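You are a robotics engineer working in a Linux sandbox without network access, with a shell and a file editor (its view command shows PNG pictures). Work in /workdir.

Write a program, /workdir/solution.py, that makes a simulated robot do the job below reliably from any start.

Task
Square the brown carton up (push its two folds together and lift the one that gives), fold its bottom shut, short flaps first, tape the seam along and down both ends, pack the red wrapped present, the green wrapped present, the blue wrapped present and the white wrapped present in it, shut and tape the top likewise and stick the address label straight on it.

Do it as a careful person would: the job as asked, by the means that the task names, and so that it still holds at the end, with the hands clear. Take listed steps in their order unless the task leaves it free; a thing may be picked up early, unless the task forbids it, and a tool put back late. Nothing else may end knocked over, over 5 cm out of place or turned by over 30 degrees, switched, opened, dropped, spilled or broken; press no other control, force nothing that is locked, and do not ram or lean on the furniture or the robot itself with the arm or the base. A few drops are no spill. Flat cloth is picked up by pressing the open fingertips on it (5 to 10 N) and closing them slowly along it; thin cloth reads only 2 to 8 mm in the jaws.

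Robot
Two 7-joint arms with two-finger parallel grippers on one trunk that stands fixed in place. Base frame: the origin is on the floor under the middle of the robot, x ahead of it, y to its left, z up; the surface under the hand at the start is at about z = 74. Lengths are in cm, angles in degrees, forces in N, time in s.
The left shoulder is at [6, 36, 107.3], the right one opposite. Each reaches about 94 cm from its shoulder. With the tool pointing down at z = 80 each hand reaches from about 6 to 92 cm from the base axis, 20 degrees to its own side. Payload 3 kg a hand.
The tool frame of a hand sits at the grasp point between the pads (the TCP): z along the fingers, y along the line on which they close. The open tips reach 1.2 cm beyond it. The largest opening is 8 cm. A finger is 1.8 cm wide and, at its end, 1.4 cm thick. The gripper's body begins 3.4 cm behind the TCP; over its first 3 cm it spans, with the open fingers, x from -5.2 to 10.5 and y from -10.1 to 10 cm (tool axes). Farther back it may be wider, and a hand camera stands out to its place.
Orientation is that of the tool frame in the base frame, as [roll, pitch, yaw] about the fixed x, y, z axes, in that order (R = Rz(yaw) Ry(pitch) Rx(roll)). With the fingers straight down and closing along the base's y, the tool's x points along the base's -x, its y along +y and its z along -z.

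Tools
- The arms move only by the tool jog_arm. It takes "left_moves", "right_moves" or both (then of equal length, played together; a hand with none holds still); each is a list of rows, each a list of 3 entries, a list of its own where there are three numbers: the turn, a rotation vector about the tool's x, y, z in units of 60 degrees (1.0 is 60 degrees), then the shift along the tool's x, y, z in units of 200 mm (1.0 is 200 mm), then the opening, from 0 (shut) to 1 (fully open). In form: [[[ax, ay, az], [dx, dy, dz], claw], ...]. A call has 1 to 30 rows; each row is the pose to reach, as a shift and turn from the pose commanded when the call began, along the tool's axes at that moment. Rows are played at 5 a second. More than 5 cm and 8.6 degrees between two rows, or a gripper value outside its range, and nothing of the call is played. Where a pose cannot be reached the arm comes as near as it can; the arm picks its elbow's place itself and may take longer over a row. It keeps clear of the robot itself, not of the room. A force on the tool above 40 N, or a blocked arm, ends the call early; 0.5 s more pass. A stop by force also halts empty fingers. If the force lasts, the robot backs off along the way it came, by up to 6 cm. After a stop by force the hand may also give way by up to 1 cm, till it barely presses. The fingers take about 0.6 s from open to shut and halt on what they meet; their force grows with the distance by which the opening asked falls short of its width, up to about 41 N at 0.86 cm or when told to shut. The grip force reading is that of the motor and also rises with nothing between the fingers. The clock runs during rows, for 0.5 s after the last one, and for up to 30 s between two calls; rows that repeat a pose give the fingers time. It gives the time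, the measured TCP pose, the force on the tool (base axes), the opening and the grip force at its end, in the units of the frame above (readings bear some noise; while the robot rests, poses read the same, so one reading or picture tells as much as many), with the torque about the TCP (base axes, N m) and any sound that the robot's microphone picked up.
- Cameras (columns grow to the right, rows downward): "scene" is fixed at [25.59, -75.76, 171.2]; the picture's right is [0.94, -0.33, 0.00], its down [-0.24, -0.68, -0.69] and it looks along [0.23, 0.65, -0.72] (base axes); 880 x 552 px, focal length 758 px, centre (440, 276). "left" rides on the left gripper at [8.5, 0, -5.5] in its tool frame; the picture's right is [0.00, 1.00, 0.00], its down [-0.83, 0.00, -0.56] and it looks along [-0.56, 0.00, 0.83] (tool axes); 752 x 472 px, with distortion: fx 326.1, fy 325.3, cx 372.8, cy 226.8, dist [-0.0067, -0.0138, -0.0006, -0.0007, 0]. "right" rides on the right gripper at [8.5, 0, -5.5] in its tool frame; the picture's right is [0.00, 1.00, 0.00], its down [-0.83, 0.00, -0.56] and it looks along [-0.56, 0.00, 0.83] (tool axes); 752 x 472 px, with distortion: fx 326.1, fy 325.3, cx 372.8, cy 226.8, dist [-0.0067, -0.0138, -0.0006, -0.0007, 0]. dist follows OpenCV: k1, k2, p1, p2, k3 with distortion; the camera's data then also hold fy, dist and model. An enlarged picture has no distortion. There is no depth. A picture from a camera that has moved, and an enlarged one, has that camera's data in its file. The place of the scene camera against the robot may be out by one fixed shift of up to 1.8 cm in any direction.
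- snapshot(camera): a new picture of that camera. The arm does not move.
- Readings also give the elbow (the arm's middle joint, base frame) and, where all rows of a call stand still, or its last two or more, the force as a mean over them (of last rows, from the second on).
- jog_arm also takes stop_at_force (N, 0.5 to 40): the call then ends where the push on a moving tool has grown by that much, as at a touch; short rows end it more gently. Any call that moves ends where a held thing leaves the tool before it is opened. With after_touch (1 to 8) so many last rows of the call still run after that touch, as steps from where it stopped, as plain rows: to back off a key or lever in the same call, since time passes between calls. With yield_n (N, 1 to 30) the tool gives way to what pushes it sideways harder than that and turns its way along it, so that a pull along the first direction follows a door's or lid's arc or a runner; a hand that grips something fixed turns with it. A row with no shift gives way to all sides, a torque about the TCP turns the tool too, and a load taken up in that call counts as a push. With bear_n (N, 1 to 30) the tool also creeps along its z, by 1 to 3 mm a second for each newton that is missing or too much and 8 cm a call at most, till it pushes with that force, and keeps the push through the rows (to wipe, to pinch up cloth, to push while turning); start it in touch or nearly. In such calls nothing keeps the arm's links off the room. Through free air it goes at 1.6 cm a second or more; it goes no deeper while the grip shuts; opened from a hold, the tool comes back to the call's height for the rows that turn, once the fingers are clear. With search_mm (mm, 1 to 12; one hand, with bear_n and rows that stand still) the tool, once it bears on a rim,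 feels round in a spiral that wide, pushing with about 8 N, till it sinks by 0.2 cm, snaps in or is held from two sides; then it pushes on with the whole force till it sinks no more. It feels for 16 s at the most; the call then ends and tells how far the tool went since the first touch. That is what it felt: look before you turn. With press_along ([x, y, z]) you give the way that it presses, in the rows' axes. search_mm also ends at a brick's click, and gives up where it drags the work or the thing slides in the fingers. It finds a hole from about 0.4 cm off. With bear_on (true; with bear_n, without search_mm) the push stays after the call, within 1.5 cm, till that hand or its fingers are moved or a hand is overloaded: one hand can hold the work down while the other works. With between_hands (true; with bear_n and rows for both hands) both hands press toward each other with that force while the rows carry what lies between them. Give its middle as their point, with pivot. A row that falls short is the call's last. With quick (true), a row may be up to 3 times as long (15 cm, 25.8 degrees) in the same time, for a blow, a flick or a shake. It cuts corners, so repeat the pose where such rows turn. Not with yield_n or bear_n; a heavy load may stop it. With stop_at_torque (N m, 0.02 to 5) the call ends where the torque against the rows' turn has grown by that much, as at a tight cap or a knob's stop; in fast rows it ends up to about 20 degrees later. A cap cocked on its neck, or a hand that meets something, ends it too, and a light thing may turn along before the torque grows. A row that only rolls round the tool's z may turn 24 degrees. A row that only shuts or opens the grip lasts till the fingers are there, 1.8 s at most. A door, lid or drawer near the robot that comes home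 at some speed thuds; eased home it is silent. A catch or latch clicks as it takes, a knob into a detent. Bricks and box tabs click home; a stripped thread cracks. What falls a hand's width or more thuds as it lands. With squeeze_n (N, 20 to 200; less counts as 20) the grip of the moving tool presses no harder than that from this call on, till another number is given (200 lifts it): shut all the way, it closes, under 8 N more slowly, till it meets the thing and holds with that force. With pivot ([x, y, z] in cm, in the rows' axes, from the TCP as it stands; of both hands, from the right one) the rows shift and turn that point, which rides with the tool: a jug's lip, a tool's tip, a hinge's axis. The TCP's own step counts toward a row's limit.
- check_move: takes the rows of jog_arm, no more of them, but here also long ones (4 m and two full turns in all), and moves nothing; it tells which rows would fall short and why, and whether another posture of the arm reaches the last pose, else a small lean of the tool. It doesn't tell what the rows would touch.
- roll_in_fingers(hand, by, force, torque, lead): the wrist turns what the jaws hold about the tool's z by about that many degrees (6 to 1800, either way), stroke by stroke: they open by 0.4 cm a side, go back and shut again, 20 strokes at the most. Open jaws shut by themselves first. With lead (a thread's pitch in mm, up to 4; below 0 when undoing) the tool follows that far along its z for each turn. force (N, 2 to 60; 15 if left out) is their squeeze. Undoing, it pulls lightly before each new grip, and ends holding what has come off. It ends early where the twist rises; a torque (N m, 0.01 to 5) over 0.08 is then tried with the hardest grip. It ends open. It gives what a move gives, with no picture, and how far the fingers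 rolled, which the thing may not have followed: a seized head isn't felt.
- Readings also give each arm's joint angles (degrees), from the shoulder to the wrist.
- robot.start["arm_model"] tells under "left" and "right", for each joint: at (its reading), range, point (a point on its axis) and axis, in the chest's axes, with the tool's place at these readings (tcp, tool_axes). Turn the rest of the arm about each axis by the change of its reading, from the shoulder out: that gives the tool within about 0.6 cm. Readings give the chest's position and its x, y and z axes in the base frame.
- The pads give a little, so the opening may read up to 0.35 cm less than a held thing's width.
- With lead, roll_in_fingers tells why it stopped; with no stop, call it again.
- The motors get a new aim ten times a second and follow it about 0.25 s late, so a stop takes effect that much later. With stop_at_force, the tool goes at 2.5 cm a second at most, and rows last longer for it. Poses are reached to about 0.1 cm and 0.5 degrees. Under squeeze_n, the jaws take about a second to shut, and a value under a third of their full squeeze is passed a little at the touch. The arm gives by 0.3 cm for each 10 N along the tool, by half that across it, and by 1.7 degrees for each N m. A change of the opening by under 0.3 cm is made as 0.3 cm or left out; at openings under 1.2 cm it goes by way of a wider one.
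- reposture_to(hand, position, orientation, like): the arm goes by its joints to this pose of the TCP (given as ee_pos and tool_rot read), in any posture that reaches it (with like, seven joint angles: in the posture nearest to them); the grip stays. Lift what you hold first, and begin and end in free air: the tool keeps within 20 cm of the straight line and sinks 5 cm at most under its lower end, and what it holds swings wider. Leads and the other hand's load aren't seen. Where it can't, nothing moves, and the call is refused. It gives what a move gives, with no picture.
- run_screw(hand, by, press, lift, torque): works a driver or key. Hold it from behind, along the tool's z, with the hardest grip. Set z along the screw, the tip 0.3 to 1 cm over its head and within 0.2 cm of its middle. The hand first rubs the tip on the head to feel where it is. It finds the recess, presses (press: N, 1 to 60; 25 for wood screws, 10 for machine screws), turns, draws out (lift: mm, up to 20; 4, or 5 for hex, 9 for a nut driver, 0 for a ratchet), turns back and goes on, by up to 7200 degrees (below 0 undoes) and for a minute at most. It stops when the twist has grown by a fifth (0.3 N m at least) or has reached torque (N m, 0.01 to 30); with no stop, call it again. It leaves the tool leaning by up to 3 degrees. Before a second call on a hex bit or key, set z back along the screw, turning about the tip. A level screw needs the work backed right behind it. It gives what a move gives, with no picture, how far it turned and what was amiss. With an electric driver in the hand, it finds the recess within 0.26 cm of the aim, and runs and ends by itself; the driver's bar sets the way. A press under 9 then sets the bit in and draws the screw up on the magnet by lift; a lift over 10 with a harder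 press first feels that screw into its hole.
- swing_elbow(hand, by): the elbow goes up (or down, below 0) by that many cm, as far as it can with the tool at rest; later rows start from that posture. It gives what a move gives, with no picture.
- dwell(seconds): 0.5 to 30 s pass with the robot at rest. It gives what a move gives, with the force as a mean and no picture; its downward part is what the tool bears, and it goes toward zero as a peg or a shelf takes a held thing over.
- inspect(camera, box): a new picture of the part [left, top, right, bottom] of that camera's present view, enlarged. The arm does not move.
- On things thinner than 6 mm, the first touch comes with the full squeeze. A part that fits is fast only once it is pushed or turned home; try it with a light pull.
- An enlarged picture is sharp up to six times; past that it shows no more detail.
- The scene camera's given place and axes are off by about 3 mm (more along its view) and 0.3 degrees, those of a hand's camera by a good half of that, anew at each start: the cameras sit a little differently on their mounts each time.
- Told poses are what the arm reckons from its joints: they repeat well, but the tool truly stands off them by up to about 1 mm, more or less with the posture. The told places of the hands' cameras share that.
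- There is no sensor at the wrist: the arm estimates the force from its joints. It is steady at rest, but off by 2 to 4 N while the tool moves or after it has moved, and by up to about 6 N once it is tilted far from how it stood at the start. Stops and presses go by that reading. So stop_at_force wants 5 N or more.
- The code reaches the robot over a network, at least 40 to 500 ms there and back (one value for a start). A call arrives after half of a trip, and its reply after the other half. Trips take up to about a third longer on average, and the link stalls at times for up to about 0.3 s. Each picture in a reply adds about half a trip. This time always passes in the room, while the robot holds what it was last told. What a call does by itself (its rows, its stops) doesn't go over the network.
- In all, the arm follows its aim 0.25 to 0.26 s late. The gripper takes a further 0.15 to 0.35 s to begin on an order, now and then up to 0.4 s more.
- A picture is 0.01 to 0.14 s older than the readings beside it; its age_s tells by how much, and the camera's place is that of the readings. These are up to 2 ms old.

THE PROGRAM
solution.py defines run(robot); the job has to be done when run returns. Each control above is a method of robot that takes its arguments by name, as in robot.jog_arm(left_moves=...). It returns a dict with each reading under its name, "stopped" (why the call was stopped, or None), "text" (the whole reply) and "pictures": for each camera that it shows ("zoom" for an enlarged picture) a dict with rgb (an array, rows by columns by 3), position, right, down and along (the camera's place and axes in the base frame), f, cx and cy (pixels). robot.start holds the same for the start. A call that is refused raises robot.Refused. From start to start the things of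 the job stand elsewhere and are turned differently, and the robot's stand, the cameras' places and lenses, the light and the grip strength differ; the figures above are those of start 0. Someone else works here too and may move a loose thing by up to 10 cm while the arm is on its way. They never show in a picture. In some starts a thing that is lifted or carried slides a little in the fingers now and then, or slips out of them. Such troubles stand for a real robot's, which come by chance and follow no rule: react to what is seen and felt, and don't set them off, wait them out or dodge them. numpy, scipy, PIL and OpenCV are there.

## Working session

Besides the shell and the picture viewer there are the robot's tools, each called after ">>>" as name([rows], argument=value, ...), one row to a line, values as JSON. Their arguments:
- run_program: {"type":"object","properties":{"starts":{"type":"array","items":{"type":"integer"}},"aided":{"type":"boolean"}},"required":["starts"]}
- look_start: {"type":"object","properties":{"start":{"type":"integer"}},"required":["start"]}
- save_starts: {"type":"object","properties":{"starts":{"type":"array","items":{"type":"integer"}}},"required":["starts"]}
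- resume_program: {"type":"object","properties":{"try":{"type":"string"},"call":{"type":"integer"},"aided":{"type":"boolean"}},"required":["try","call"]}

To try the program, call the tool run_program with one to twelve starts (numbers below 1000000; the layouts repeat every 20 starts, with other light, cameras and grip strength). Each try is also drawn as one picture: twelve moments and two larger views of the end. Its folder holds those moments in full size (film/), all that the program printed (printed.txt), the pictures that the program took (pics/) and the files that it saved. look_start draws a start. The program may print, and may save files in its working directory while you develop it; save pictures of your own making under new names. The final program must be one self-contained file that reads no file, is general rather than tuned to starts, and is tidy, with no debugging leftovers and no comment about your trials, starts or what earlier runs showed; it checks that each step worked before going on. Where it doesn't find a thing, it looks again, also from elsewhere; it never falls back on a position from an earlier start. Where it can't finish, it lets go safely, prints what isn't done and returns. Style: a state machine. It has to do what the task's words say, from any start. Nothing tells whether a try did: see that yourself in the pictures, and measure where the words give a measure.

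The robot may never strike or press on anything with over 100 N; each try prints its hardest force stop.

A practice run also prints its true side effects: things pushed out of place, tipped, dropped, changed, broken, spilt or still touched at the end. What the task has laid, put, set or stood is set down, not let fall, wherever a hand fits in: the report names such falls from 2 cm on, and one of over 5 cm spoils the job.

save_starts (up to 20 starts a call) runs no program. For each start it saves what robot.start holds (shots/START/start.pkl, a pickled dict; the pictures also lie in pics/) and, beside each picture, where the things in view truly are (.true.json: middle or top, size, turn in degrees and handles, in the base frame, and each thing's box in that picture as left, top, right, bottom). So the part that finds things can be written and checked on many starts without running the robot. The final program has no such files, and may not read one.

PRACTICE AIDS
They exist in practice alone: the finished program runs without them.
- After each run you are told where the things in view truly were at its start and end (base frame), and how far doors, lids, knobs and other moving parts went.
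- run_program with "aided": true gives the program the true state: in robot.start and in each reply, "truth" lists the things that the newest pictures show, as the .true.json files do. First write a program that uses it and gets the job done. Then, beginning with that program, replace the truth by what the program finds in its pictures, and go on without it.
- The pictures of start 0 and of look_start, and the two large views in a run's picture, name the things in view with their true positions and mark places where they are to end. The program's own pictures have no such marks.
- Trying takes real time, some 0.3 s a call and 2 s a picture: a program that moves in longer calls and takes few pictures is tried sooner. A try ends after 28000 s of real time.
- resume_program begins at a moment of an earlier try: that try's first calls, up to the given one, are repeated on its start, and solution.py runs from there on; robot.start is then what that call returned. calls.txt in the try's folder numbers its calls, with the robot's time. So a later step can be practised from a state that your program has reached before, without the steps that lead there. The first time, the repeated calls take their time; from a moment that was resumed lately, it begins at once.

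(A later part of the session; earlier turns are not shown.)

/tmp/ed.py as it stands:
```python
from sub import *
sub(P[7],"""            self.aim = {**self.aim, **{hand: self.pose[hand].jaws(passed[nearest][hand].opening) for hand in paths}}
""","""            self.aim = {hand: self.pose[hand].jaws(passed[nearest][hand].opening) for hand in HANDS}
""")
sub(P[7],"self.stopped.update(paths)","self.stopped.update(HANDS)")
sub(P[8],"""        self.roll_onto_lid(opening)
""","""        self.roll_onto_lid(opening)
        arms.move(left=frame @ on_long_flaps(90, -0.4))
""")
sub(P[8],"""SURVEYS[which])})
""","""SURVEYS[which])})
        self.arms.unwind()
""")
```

```bash
cd /workdir; wc -l src/*.py; cat tools/ed.sh; cat tools/build.sh
```

```text
  130 src/p1_geom.py
  169 src/p2_vision.py
  284 src/p3_things.py
  115 src/p4_carton.py
  198 src/p5_poses.py
  131 src/p6_scene.py
  132 src/p7_arms.py
  742 src/p8_job.py
 1901 total
#!/bin/bash
cd /workdir/tools && python3 -c "import sys; sys.path.insert(0,'.'); exec(open('/tmp/ed.py').read())" && bash build.sh
#!/bin/bash
cd /workdir; cat src/p[0-9]*.py > dev/main.py
```

```bash
cd /workdir; cat src/p8*.py
```

```text
# ---------------------------------------------------------------- the job

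STEPS = ('square the carton', 'fold the bottom', 'tape the bottom', *(f'pack the {name} present' for name in PRESENTS),
         'fold the top', 'tape the top', 'stick the label on')
SURVEYS = (((50, 16, 126, 3), (44, -26, 126, 18)), ((40, 24, 128, 10), (56, -34, 128, 2)),
           ((54, 6, 122, 6), (38, -22, 128, 8)))

# The hand's body fits the carton only along its middle, so the presents go there in two stacks. For each:
# the hand's lean, its offset along the present, its place across the carton and the present below.
STOWAGE = {'red': (15, 1.6, 0.3, None), 'green': (20, -1.0, 2.7, None), 'blue': (0, 1.4, -2.0, 'red'),
           'white': (10, -1.0, 2.7, 'green')}
FLOOR = 0.5


def sweep(*stations, step=5):
    """Values in steps from the first station through the others, without the first."""
    return [value for first, last in zip(stations, stations[1:])
            for value in np.linspace(first, last, int(np.ceil(np.abs(np.subtract(last, first)).max() / step)) + 1)[1:]]


def expect(condition, complaint):
    if not condition:
        raise Trouble(complaint)


class Job:
    """Each state looks at what it needs, acts, checks the result and returns the next state."""

    def __init__(self, robot):
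        self.arms, self.scene, self.done = Arms(robot), Scene(), set()
        self.flat = self.carton = self.place = self.gun_home = self.gun_grip = None
        self.setbacks, self.bends, self.tape_laid = Counter(), 0, False
        self.heights, self.blocked = {}, []

    @property
    def end(self):
        """The end of the carton that is up."""
        return 'bottom' if self.carton.frame.p[2] > ON_FLAPS - 1 else 'top'

    def unpacked(self):
        return [name for name in PRESENTS if f'pack the {name} present' not in self.done]

    def next_state(self):
        """What the standing carton needs next, as it was last seen."""
        long, short = self.carton.long.values(), self.carton.short.values()
        if self.tape_laid:
            return self.check_taped
        if f'tape the {self.end}' in self.done:
            return self.turn_over if self.end == 'bottom' else self.take_label
        if self.end == 'top' and self.unpacked():
            return self.pack if max(long) < -45 else self.open_long_flaps
        if min(long) > 26:
            return self.hold_flaps_shut
        if min(short) > 45:
            return self.fold_long_flaps
        lowest, highest = (-14, -2) if self.end == 'top' or self.setbacks['fold_short_flaps'] else (-14, 6)
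        return self.fold_short_flaps if lowest < min(long) and max(long) < highest else self.raise_long_flaps

    # ---- looking

    def clear_height(self):
        return (self.carton.frame.p[2] if self.carton else ON_FLAPS) + 12

    def clutter(self):
        return [frame @ solid for frame, solid in self.scene.small_things()]

    def overview(self, which=0):
        self.arms.travel(self.clear_height(), **{hand: aim_camera(vec(x, y, z), (x + ahead, y, TABLE), -X).jaws(8)
                                                 for hand, (x, y, z, ahead) in zip(HANDS, SURVEYS[which])})
        self.arms.unwind()
        return [self.arms.look(hand) for hand in HANDS]

    def views_across(self, centre, z, yaw=65):
        self.arms.travel(self.clear_height(), **{hand: overlook(sign, centre, z, yaw) for hand, sign in SIGN.items()})
        self.arms.unwind()
        return [self.arms.look(hand, self.clutter()) for hand in HANDS]

    def measure(self, *guesses):
        """Look at the standing carton and keep whichever guess, once fitted, shows it best."""
        frame = guesses[0].frame
        for yaw, rise in ((65, 28), (45, 34)):
            views = self.views_across(frame.p, min(frame.p[2] + rise, 121), yaw)
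            carton = best_carton(views, guesses)
            if carton:
                self.carton = carton
                return views
        raise Trouble('the carton is not seen as expected')

    def stand_by(self):
        """The right hand goes where it is out of the left one's way and has the carton in view."""
        self.arms.travel(self.clear_height(), right=overlook(-1, self.carton.frame.p - 16 * Y, TABLE + 38))

    def carton_stayed(self):
        """A glance from the right hand, since somebody may have moved the carton."""
        seen = best_carton([self.arms.look(RIGHT, self.clutter())], [self.carton])
        return bool(seen) and seen.frame.gap(self.carton.frame)[0] < 1.5

    def taken(self):
        """Where no present and no board can be."""
        scene = self.scene
        solids = [rectangle(0, scene.edge, -90, 90), rectangle(0, 120, scene.left_end, 90)]
        solids += gun_solids(scene.gun) + [scene.feeder @ FEEDER, scene.label @ LABEL]
        solids += [scene.leaflet @ rectangle(-0.5, 30, -25, 25)] if scene.leaflet else []
        return solids + (self.carton.solids()[:1] if self.carton else [self.flat @ FLAT])

    # ---- states

    def survey(self):
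        scene, views = self.scene, []
        for which in range(len(SURVEYS)):
            views += self.overview(which)
            scene.edge, scene.right_end, scene.left_end = find_table(views)
            scene.leaflet, scene.gun = find_leaflet(views, scene.edge), find_gun(views)
            scene.label = scene.feeder = find_label(views)
            self.flat = find_flat_carton(views)
            if self.flat and scene.gun and scene.label:
                scene.board = find_board(views, self.taken())
            if scene.board:
                scene.presents = {name: find_present(views[-2], name, scene.board, self.taken()) for name in PRESENTS}
                if all(scene.presents.values()) and scene.leaflet:
                    break
        expect(scene.board, 'the things of the job were not all found')
        return self.slide_carton

    def find_flat_again(self):
        for which in range(len(SURVEYS)):
            flat = find_flat_carton(self.overview(which))
            if flat:
                self.flat = flat
                return
        raise Trouble('the flat carton was not found')

    def follow_flat(self, hands):
        """True if the flat carton still lies about where it was seen."""
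        flat = follow_flat_carton([self.arms.look(hand, self.clutter()) for hand in hands], self.flat)
        if flat and self.flat.gap(flat)[0] < 2 and self.flat.gap(flat)[1] < 5:
            self.flat = flat
            return True
        self.find_flat_again()
        return False

    def slide_carton(self):
        """Slide the flat carton to where both hands fit beside its folds, the one that gives on the left."""
        arms, goal = self.arms, self.scene.place_for_squaring(self.flat)
        for _ in range(4):
            shift, turn = self.flat.gap(goal)
            if shift < 1.2 and turn < 4:
                break
            midway = self.flat.toward(goal, 0.5).yaw
            press = Pose([0, 0, 2.3], down(wrap(midway - 45, 180) + 45 - midway), 8)
            arms.travel(TABLE + 20, left=overlook(1, goal.p + 20 * Y, TABLE + 42), right=self.flat @ press.up(12))
            if not self.follow_flat(HANDS):
                continue
            arms.move(right=self.flat @ press.up(1), step=2.5)
            arms.move(right=self.flat @ press.up(-0.6), step=0.3)
            arms.move(right=[frame @ press.up(-0.6) for frame in self.scene.way_to_slide(self.flat, goal)],
                      step=1, turn=3)
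            self.find_flat_again()
        expect(self.flat.gap(goal)[0] < 3 and self.flat.gap(goal)[1] < 10, 'the flat carton did not slide')
        return self.square

    def square(self):
        """Push the folds together, lift the one that gives, and open the tube past square so that it stays open."""
        arms = self.arms
        arms.travel(TABLE + 20, **{hand: self.flat @ beside_fold(sign, 1, 16) for hand, sign in SIGN.items()})
        if not self.follow_flat(HANDS):
            return self.slide_carton if self.setback(self.slide_carton, 'the flat carton has moved') else None
        flat, preload = self.flat, 0.72 + 0.2 * self.setbacks['square']
        arms.move_both(flat, beside_fold, [(1, 4)], step=2.5)
        expect(not arms.move_both(flat, beside_fold, [(1, 1.4)], step=0.5, stop_at_force=10),
               'a hand met something beside the carton')
        arms.move_both(flat, beside_fold, [-preload], step=0.25)
        arms.move(left=[flat @ fold_lifted(angle, preload) for angle in sweep(0, 35, step=1.5)])
        arms.move_both(flat, folds_opened, sweep((37.5, 0, 0), (60, 25, 10), (90, 40, 20), (115, 60, 32), step=3.5))
        try:
            arms.move_both(flat, folds_opened, sweep((115, 60, 32), (136, 78, 42), step=2), stop_at_force=15)
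        finally:
            back = sweep((122, 66, 35), (110, 57, 30), (85, 40, 22), (66, 30, 20), step=3.5)
            arms.move_both(flat, folds_opened, back)
        arms.move(left=arms.aim[LEFT].moved(flat.R @ vec(-8, 0, 4)),
                  right=arms.aim[RIGHT].moved(flat.R @ vec(3, 0, 10)), step=0.8)
        return self.stand_up

    def stand_up(self):
        """Pinch the upper bottom flap and set the tube on its top flaps, its long walls across the robot."""
        arms = self.arms
        tube = find_lying_carton(self.views_across(self.flat.p, TABLE + 40), self.flat)
        if tube is None:
            self.find_flat_again()
            return self.slide_carton if self.setback(self.square, 'the carton did not open') else None
        x, y, yaw, corner = tube
        crease = level(x, y, yaw) @ level(2 * HALF_WIDTH * cos(corner), -5.05, 90, SKIN + 2 * HALF_WIDTH * sin(corner))
        self.place = self.scene.place_for_taping(ON_FLAPS, self.flat.p)
        arms.travel(TABLE + 28, left=crease @ at_lying_flap(12, 12, 40), right=overlook(-1, self.place.p - 22 * Y, 112))
        arms.move(left=crease @ [at_lying_flap(11.5, 0.5), at_lying_flap(5.3, 0)], step=2)
        arms.move(left=[crease @ at_lying_flap(5.3, rise, 62, opening)
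                        for rise, opening in ((0.3, 3), (0.8, 1.5)) + ((1.5, 0),) * 4])
        expect(arms.pose[LEFT].opening > 0.15, 'the flap was missed')
        on_flap = Pose([-HALF_WIDTH * cos(corner), -HALF_WIDTH * sin(corner), 5.65], down(180), 0)
        pinch = within_reach(LEFT, level(*self.place.p[:2], 90, ON_FLAPS) @ on_flap.up(8)).up(-8)
        with arms.carrying():
            arms.move(left=[crease @ at_lying_flap(5.3, 9, 62, 0), crease @ at_lying_flap(1, 16, 40, 0), pinch.up(8)],
                      step=2, turn=5)
            arms.move(left=pinch.up(2.5), step=1.5)
        arms.move(left=pinch.up(-1.2), step=0.4, stop_at_force=6)
        arms.grip(LEFT, 4)
        self.measure(Carton(pinch @ on_flap.inv(), 85 - corner))
        self.done.add('square the carton')
        return self.next_state()

    def turn_carton(self, goal):
        """Pinch the right long flap and carry the open carton to the goal frame."""
        arms = self.arms
        for _ in range(3):
            carton = self.carton
            shift, turn = carton.frame.gap(goal)
            if shift < 2 and turn < 6:
                return
            pinch = pinch_right_flap(carton.long[-1])
            arms.travel(self.clear_height() + 2, left=overlook(1, goal.p + 14 * Y, self.clear_height() + 10),
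                        right=carton.frame @ pinch.up(4))
            missed = arms.move(right=carton.frame @ pinch, step=0.5, stop_at_force=10) or arms.grip(RIGHT, 0) < 0.15
            if not missed:
                pinch = pinch.jaws(0)
                arms.move(right=[carton.frame.toward(goal, share) @ pinch.up(0.6) for share in np.linspace(0, 1, 17)]
                          + [goal @ pinch], step=1.5)
                carton = carton.placed(goal)
            arms.grip(RIGHT, 4)
            self.measure(carton)
        raise Trouble('the carton did not turn')

    def fold_short_flaps(self):
        """Both at once and past level, so that they stay well bent."""
        arms = self.arms
        if self.end == 'top':
            self.place = self.scene.place_for_taping(ON_BOTTOM, self.carton.frame.p)
        self.turn_carton(level(*self.place.p[:2], 90, self.place.p[2]))
        frame = self.carton.frame
        arms.travel(self.clear_height(), **{hand: frame @ at_short(sign, -4, 12) for hand, sign in SIGN.items()})
        arms.move_both(frame, at_short, [(-3.5, 4)], step=2)
        arms.move_both(frame, push_short, [0, *sweep(0, 128)], step=0.6, stop_at_force=20)
        reached = (frame.inv() @ arms.aim[LEFT]).p
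        angle = np.clip(bearing([reached[2], 11 - reached[0]]), 0, 90)
        arms.move_both(frame, push_short, [angle, 0.7 * angle, 0.45 * angle], step=1)
        arms.move_both(frame, at_short, [(0, 12)])
        self.measure(Carton(frame, 2, self.carton.long.values(), (60, 60)))
        expect(min(self.carton.short.values()) > 45, 'the short flaps did not fold')
        return self.next_state()

    def fold_long_flaps(self):
        """Upright short flaps would wedge the long ones, so they are held down until the right one covers them."""
        arms = self.arms
        if self.carton.long[-1] < 15:
            self.turn_carton(self.place)
        frame, (left, right), x = self.carton.frame, self.carton.long.values(), self.carton.between_short_flaps(4.4)

        def edge(side, first, last):
            return [frame @ on_long_edge(side, angle) for angle in sweep(first, last, step=4)]
        first = press_short_flaps(x, 11, 0) if right < 35 else on_long_edge(1, left, 4)
        arms.travel(self.clear_height(), left=frame @ first, right=frame @ on_long_edge(-1, right, 4, 33))
        if right < 35:
            arms.move(left=frame @ press_short_flaps(x, 6, 0), step=2.5)
            arms.move(left=frame @ [press_short_flaps(x, 0, 0), press_short_flaps(x, -1, 8)], step=0.8)
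        arms.move(right=frame @ on_long_edge(-1, right, 0.6), step=1.5)
        arms.move(right=frame @ on_long_edge(-1, right), step=0.3)
        if right < 35:
            arms.move(right=edge(-1, right, 40))
            arms.move(left=frame @ press_short_flaps(x, 11, 8), step=2)
        left -= 3
        arms.move(left=frame @ [on_long_edge(1, left, 4), on_long_edge(1, left, 0.6)], step=1.5)
        arms.move(left=frame @ on_long_edge(1, left), step=0.3)
        arms.move(right=edge(-1, max(right, 40), 90))
        expect(not arms.move(left=edge(1, left, 90), stop_at_force=18), 'the left long flap did not follow')
        arms.call('dwell', seconds=10 if self.end == 'top' else 2)
        arms.move_both(frame, on_long_edge, [(angle, 0.3, 55) for angle in (80, 70, 60, 50, 40)] + [(35, 3, 45)],
                       step=1)
        self.measure(Carton(frame, 2, (47, 47), (85, 85)))
        expect(min(self.carton.long.values()) > 26, 'the long flaps did not fold')
        return self.next_state()

    def hold_flaps_shut(self):
        arms, frame = self.arms, self.carton.frame
        first = np.clip(min(self.carton.long.values()) - 12, 15, 35)
< truncated lines 286-469 >
...)
        arms.move(left=frame @ hold_beside_tape(-0.7), step=0.3)
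        arms.move(right=[gun(-10.6, 0.8, 32), gun(-11.5, 1.8, 40), gun(-13.2, 1.2, 55), gun(-13.2, -1.8, 66)], step=0.7)
        self.roll_on_wall(-1, 66, -2, -5.8)
        self.tape_laid = True
        for tilt in range(46, 20, -4):
            arms.move(right=gun(-12.2, -5.8, tilt), turn=3)
            if 'snap' in arms.sounds or np.linalg.norm(arms.force[RIGHT] - weight * Z) > 8:
                break
        arms.move(right=[gun(-15, -5, tilt), gun(-15, -5, 20, -6), gun(-15, -4, 10, GUN_BESIDE_WALL)], step=1.5)

    def put_gun_back(self):
        """Sideways off the carton, then down on its nose and flat."""
        arms, frame, home = self.arms, self.carton.frame, self.gun_home
        gun = arms.aim[RIGHT] @ self.gun_grip.inv()
        aside = vec(0, min(GUN_BESIDE_WALL - 2 - (frame.inv() @ gun @ GUN_ROLLER)[1], 0), 1)
        self.carry_gun(gun.moved(frame.R @ aside), home @ gun_raised(1).up(2.5))
        arms.move(right=[home @ gun_raised(share).up(0.3) @ self.gun_grip for share in np.linspace(1, 0, 11)], step=1.2,
                  left=arms.aim[LEFT].at_height(self.clear_height()))
        arms.move(right=home.up(-0.5) @ self.gun_grip, step=0.3, stop_at_force=9)
        arms.grip(RIGHT, 6)
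        self.scene.gun = home

    def check_taped(self):
        views = self.measure(self.carton)
        self.tape_laid = False
        expect(min(self.carton.long.values()) > 75, 'the tape does not hold the flaps')
        expect(taped_share(views, self.carton.frame) > 0.9, 'the tape does not cover the seam')
        self.done.add(f'tape the {self.end}')
        return self.next_state()

    def turn_over(self):
        """Squeeze the long walls between both hands' fingertips and roll the carton end over end."""
        arms, axis = self.arms, self.carton.frame.at_height(0)

        def squeeze(*stations, **options):
            return arms.move_both(axis, squeeze_wall, stations, **options)
        arms.travel(self.clear_height(), **{hand: axis @ squeeze_wall(sign, FLIP_GRIP_Z + 14, 0, 4)
                                            for hand, sign in SIGN.items()})
        squeeze((FLIP_GRIP_Z + 5, 0, 1.5), step=2.5)
        expect(not squeeze((FLIP_GRIP_Z, 0, 1.5), step=0.5, stop_at_force=10), 'a hand met something beside the carton')
        squeeze((FLIP_GRIP_Z, 0, -0.8), step=0.4)
        with arms.carrying():
            squeeze((FLIP_Z, 0, -0.8), step=1.5)
            squeeze(*((FLIP_Z, turn, -0.8) for turn in sweep(0, 180, step=6)))
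            squeeze((FLIP_END_Z + 1.5, 180, -0.8), step=1.2)
        squeeze((FLIP_END_Z - 0.1, 180, -0.8), step=0.3)
        squeeze((FLIP_END_Z, 180, 1.5), step=0.5)
        squeeze((FLIP_END_Z + 6, 180, 2), (FLIP_END_Z + 22, 180, 6), (FLIP_END_Z + 22, 90, 6))
        self.measure(Carton(axis.at_height(ON_BOTTOM), -2), self.carton)
        expect(self.end == 'top', 'the carton was not turned over')
        return self.next_state()

    def open_long_flaps(self):
        """Bend the long flaps far out, so that they stay clear of the hand's camera."""
        arms, frame = self.arms, self.carton.frame
        arms.travel(self.clear_height(), **{hand: frame @ at_long(sign, 2, 11, 15) for hand, sign in SIGN.items()})
        arms.move_both(frame, at_long, [(2, 5.5, 15)], step=2)
        arms.move_both(frame, push_long_out, [0, *sweep(0, -125, step=6)])
        arms.move_both(frame, push_long_out, [-100, -75, -50], step=1.5)
        self.measure(Carton(frame, self.carton.shear, (-64, -64)))
        expect(max(self.carton.long.values()) < -45, 'the long flaps did not stay open')
        return self.next_state()

    def clearest(self, name, options):
        """Of these lists of left hand poses, the one with the most room that keeps the wrist within its range."""
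        others = copy(self.scene)
        others.presents = {key: present for key, present in self.scene.presents.items() if key != name}

        def cost(poses):
            points, wrist = cloud([solid for pose in poses for solid in hand_at(pose)]), wrap(facing(poses[0]) + 55)
            blocked = sum(poses[0].gap(pose)[0] < 1 and poses[0].gap(pose)[1] < 30 for pose in self.blocked)
            return others.crowding(points, self.carton, 1) + (wrist / 130) ** 8 + abs(wrist) / 1000 + blocked
        return min(options, key=lambda poses: cost(poses) + (poses[0].opening > 7) / 10)

    def grasp_for(self, name):
        (frame, size), (lean, offset, _, _) = self.scene.presents[name], STOWAGE[name]
        grasps = []
        for turn in range(0, 360, 90):
            length, width = abs(rot(Z, turn) @ size)[:2]
            along = np.clip(offset, 1.2 - length / 2, length / 2 - 1.2)
            grasp = Pose([-along, 0, size[2] - 0.6], leaning(0, lean), min(width + 1.6, 8))
            grasps.append([frame @ level(0, 0, turn, 0) @ grasp])
        return self.clearest(name, grasps)[0]

    def see_presents(self, views, wanted):
        """Bring the presents' places up to date; how far the wanted one was from where it was believed."""
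        presents, before = self.scene.presents, self.scene.presents[wanted]
        presents[wanted] = None
        for name in self.unpacked():
            found = (find_present(view, name, self.scene.board, self.taken()) for view in views)
            presents[name] = next(filter(None, found), presents[name])
        return before.frame.gap(presents[wanted].frame)[0] if before and presents[wanted] else np.inf

    def reach_for(self, name):
        """Come down over the present until it is seen right between the fingers."""
        arms, scene, rise = self.arms, self.scene, 13
        searches = iter(range(-1, len(SURVEYS)))
        for _ in range(10):
            if scene.presents[name]:
                arms.travel(TABLE + (16 if rise < 13 else 25), left=self.grasp_for(name).up(13).jaws(8))
                arms.move(left=self.grasp_for(name).up(rise).jaws(8), step=2.5)
                error = self.see_presents([arms.look(LEFT)], name)
                if rise < 13 and error < 1:
                    return
                rise = 4 if error < 3 else 13
            elif (which := next(searches, 0)) < 0:
                arms.travel(TABLE + 25, left=overlook(1, scene.board.p, TABLE + 25))
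                self.see_presents([arms.look(LEFT)], name)
            else:
                self.see_presents(self.overview(which), name)
                self.stand_by()
        raise Trouble(f'the {name} present was not found')

    def topple(self, name):
        """A present that has come to stand on its end is too tall for the carton."""
        frame, size = self.scene.presents[name]
        turns = (0, 180) if size[0] < size[1] else (90, 270)
        pushes = [[frame @ level(0, 0, turn, 0) @ Pose([x, 0, size[2] + 0.2], down(yaw), 0)
                   for x in (-min(size) / 2 - 1.6, 2)] for turn in turns for yaw in (0, 180)]
        start, end = self.clearest(name, pushes)
        self.arms.travel(TABLE + 20, left=start.up(2))
        self.arms.move(left=[start, end, end.up(3)], step=0.6, stop_at_force=10)

    def pack(self):
        arms, floor, name = self.arms, self.carton.frame.at_height(TABLE), self.unpacked()[0]
        self.stand_by()
        self.reach_for(name)
        (frame, size), grasp = self.scene.presents[name], self.grasp_for(name)
        if size[2] > 5.2:
            self.topple(name)
            raise Trouble(f'the {name} present stood on its end')
        width, (lean, _, across, below) = abs(grasp.R[:, 1] @ frame.R) @ size, STOWAGE[name]
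        arms.move(left=grasp.up(3), step=2.5)
        if arms.move(left=grasp, step=0.5, stop_at_force=10):
            self.blocked.append(grasp)
            raise Trouble(f'the hand met something on its way to the {name} present')
        expect(abs(arms.grip(LEFT, 0, squeeze_n=20) - width) < 0.5, f'the {name} present was missed')
        stowed = floor @ Pose([0, across, FLOOR + self.heights.get(below, 0.2) + size[2] - 0.2], leaning(-90, lean), 0)
        with arms.carrying():
            arms.move(left=grasp.jaws(0).up(3), step=1.5)
            arms.move(left=[grasp.jaws(0).at_height(TABLE + 25), stowed.at_height(TABLE + 25)])
            expect(self.carton_stayed(), 'the carton has moved')
            arms.move(left=stowed.at_height(TABLE + 16), step=2.5)
            arms.move(left=stowed, step=0.5, stop_at_force=12)
            expect(arms.aim[LEFT].p[2] < stowed.p[2] + 1.5, f'the {name} present does not go in')
        expect(abs(arms.pose[LEFT].opening - width) < 0.5, f'the {name} present slipped out')
        arms.grip(LEFT, min(width + 1.2, 8))
        if name == 'red':
            over, top = arms.aim[LEFT].up(2.2), FLOOR + size[2]
            arms.move(left=[over] + [floor @ Pose([0, y, top + z], leaning(-90, lean), 2) for y, z, lean in (
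                (3.8, 2.2, 24), (3.8, 0.3, 24), (0.8, 0.3, 16), (1.5, 1.1, 17))], step=0.7)
        arms.move(left=arms.aim[LEFT].at_height(TABLE + 25), step=2.5)
        self.scene.presents[name], self.heights[name] = None, size[2]
        self.done.add(f'pack the {name} present')
        self.measure(self.carton)
        return self.next_state()

    def raise_long_flaps(self):
        """Bring the long flaps back to just outside upright, where the short ones pass between them."""
        arms, frame, angles = self.arms, self.carton.frame, self.carton.long
        self.bends += 1
        expect(self.bends % 5, 'the long flaps do not stay upright')
        inward = [hand for hand, sign in SIGN.items() if angles[sign] > -14]
        if len(inward) < 2:
            first = min(angles.values()) - 10
            outside = against_flap(first - 5, 8.5, 30, 0.9, 1)
            arms.travel(self.clear_height(), **{hand: frame @ at_long(sign, outside[0] - 1, 14, 15)
                                                for hand, sign in SIGN.items()})
            arms.move_both(frame, at_long, [(*outside, 30)], step=2.5)
            arms.move_both(frame, push_long_in, [first, *sweep(first, 14 + 4 * self.bends, step=7)])
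            arms.move_both(frame, at_long, [(-7, 7, 35)], step=1.5)
        else:
            arms.travel(self.clear_height(), **{hand: frame @ at_long(sign, 2.7, 12, 22) for hand, sign in SIGN.items()})
            arms.move_both(frame, at_long, [(2.7, 6.2, 22)], step=2)
            arms.move_both(frame, push_long_out, [-12], step=0.5)
            arms.move_both(frame, at_long, [(2, 6.2, 18)])
        self.measure(Carton(frame, self.carton.shear, (-5, -5), self.carton.short.values()))
        return self.next_state()

    def take_label(self):
        arms, scene = self.arms, self.scene
        self.stand_by()
        for rise in (17, 17, 30, 17):
            arms.travel(self.clear_height(), left=scene.label @ Pose([-4, 0, rise], down(-60), 8))
            label = find_label([arms.look(LEFT)])
            settled = label is not None and rise < 20 and label.gap(scene.label)[0] < 2
            scene.label = scene.feeder = label or scene.label
            if settled:
                break
        expect(settled, 'the label was not found')
        expect(self.carton_stayed(), 'the carton has moved')
        beside = label @ level(-3, -14, 15, 0) @ under_label(0, 14, 3.5)  # a way round the wrist's straight posture
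        arms.move(left=[Pose(beside.p, down(-60), 3.5), beside, label @ under_label(-1.5, 6, 3.5)])
        arms.move(left=label @ [under_label(*at, 3.5) for at in ((-1, -1.4), (1, -1.1), (1.3, 0.3), (1.9, 1.6))],
                  step=0.6)
        arms.move(left=label @ [under_label(1.9, 1.6, opening) for opening in (3, 2.5, 2, 1.5, 1, 0.5, 0)],
                  squeeze_n=200)
        arms.grip(LEFT, 0)
        arms.move(left=label @ [under_label(2.2, 3, 0), under_label(2.8, 6, 0), under_label(3, 13, 0)], step=0.6)
        return self.stick_label

    def stick_label(self):
        """Stand the hanging label on its far end on the left flap, tip it down flat, let go and press it on."""
        arms, frame = self.arms, self.carton.frame
        arms.move(left=frame @ lay_label(57).up(8), step=2.5)
        arms.move(left=frame @ lay_label(57).up(1), step=1.5)
        arms.move(left=[frame @ lay_label(angle) for angle in (57, *sweep(57, 0))], step=0.6)
        arms.grip(LEFT, 1.2)
        arms.move(left=frame @ lay_label(0, 1.2, 3), step=0.3)
        arms.move(left=frame @ lay_label(0, 1.2, 8), step=1)
        laid = frame @ level(-0.5, 3.6, 0, LID)
        watching = laid @ Pose([0, -3, 14], down(-90), 8)
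        arms.travel(self.clear_height(), left=watching)
        label = find_label_on_lid(arms.look(LEFT), laid)
        expect(label, 'the label is not on the carton')
        for x in (4, 0, -4):
            press = label @ tool([x, 0, 0], down(0), 3)
            arms.move(left=press.up(2), step=2.5)
            arms.move(left=press.up(-0.8), step=0.3, stop_at_force=10)
            arms.move(left=press.up(2), step=1)
        arms.travel(self.clear_height(), left=watching)
        label = find_label_on_lid(arms.look(LEFT), label)
        expect(label and abs(wrap(label.yaw - frame.yaw, 180)) < 8, 'the label does not lie straight on the carton')
        self.done.add('stick the label on')
        return self.park

    def park(self):
        self.arms.travel(self.clear_height(), **{hand: Pose([42, 12 + 16 * sign, 116], down(0), 8)
                                                 for hand, sign in SIGN.items()})

    # ---- setbacks

    def setback(self, state, reason):
        """Note it; True while the state is worth another try."""
        print(f'{state.__name__}: {reason}')
        self.setbacks[state.__name__] += 1
        return self.setbacks[state.__name__] < (9 if state in (self.pack, self.tape, self.fetch_gun) else 4)

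    def let_go(self):
        for hand in HANDS:
            try:
                self.arms.withdraw(hand, self.clear_height())
            except Trouble as trouble:
                print(f'letting go: {trouble}')

    def look_again(self):
        if not self.scene.board:
            return self.survey
        if not self.carton:
            return self.stand_up
        if not self.scene.gun and self.setbacks['fetch_gun'] < 8:
            return self.fetch_gun
        guesses = [self.carton]
        if self.end == 'bottom' and 'tape the bottom' in self.done:
            guesses.append(Carton(self.carton.frame.at_height(ON_BOTTOM)))
        self.measure(*guesses)
        return self.next_state()

    def run(self, state):
        while state:
            try:
                state = state()
            except Trouble as trouble:
                state = self.look_again if self.setback(state, trouble) else None
                self.let_go()
        self.let_go()
        left_over = [step for step in STEPS if step not in self.done]
        print('Not done: ' + ', '.join(left_over) if left_over else 'All done.')


def run(robot):
    job = Job(robot)
    job.run(job.survey)
```

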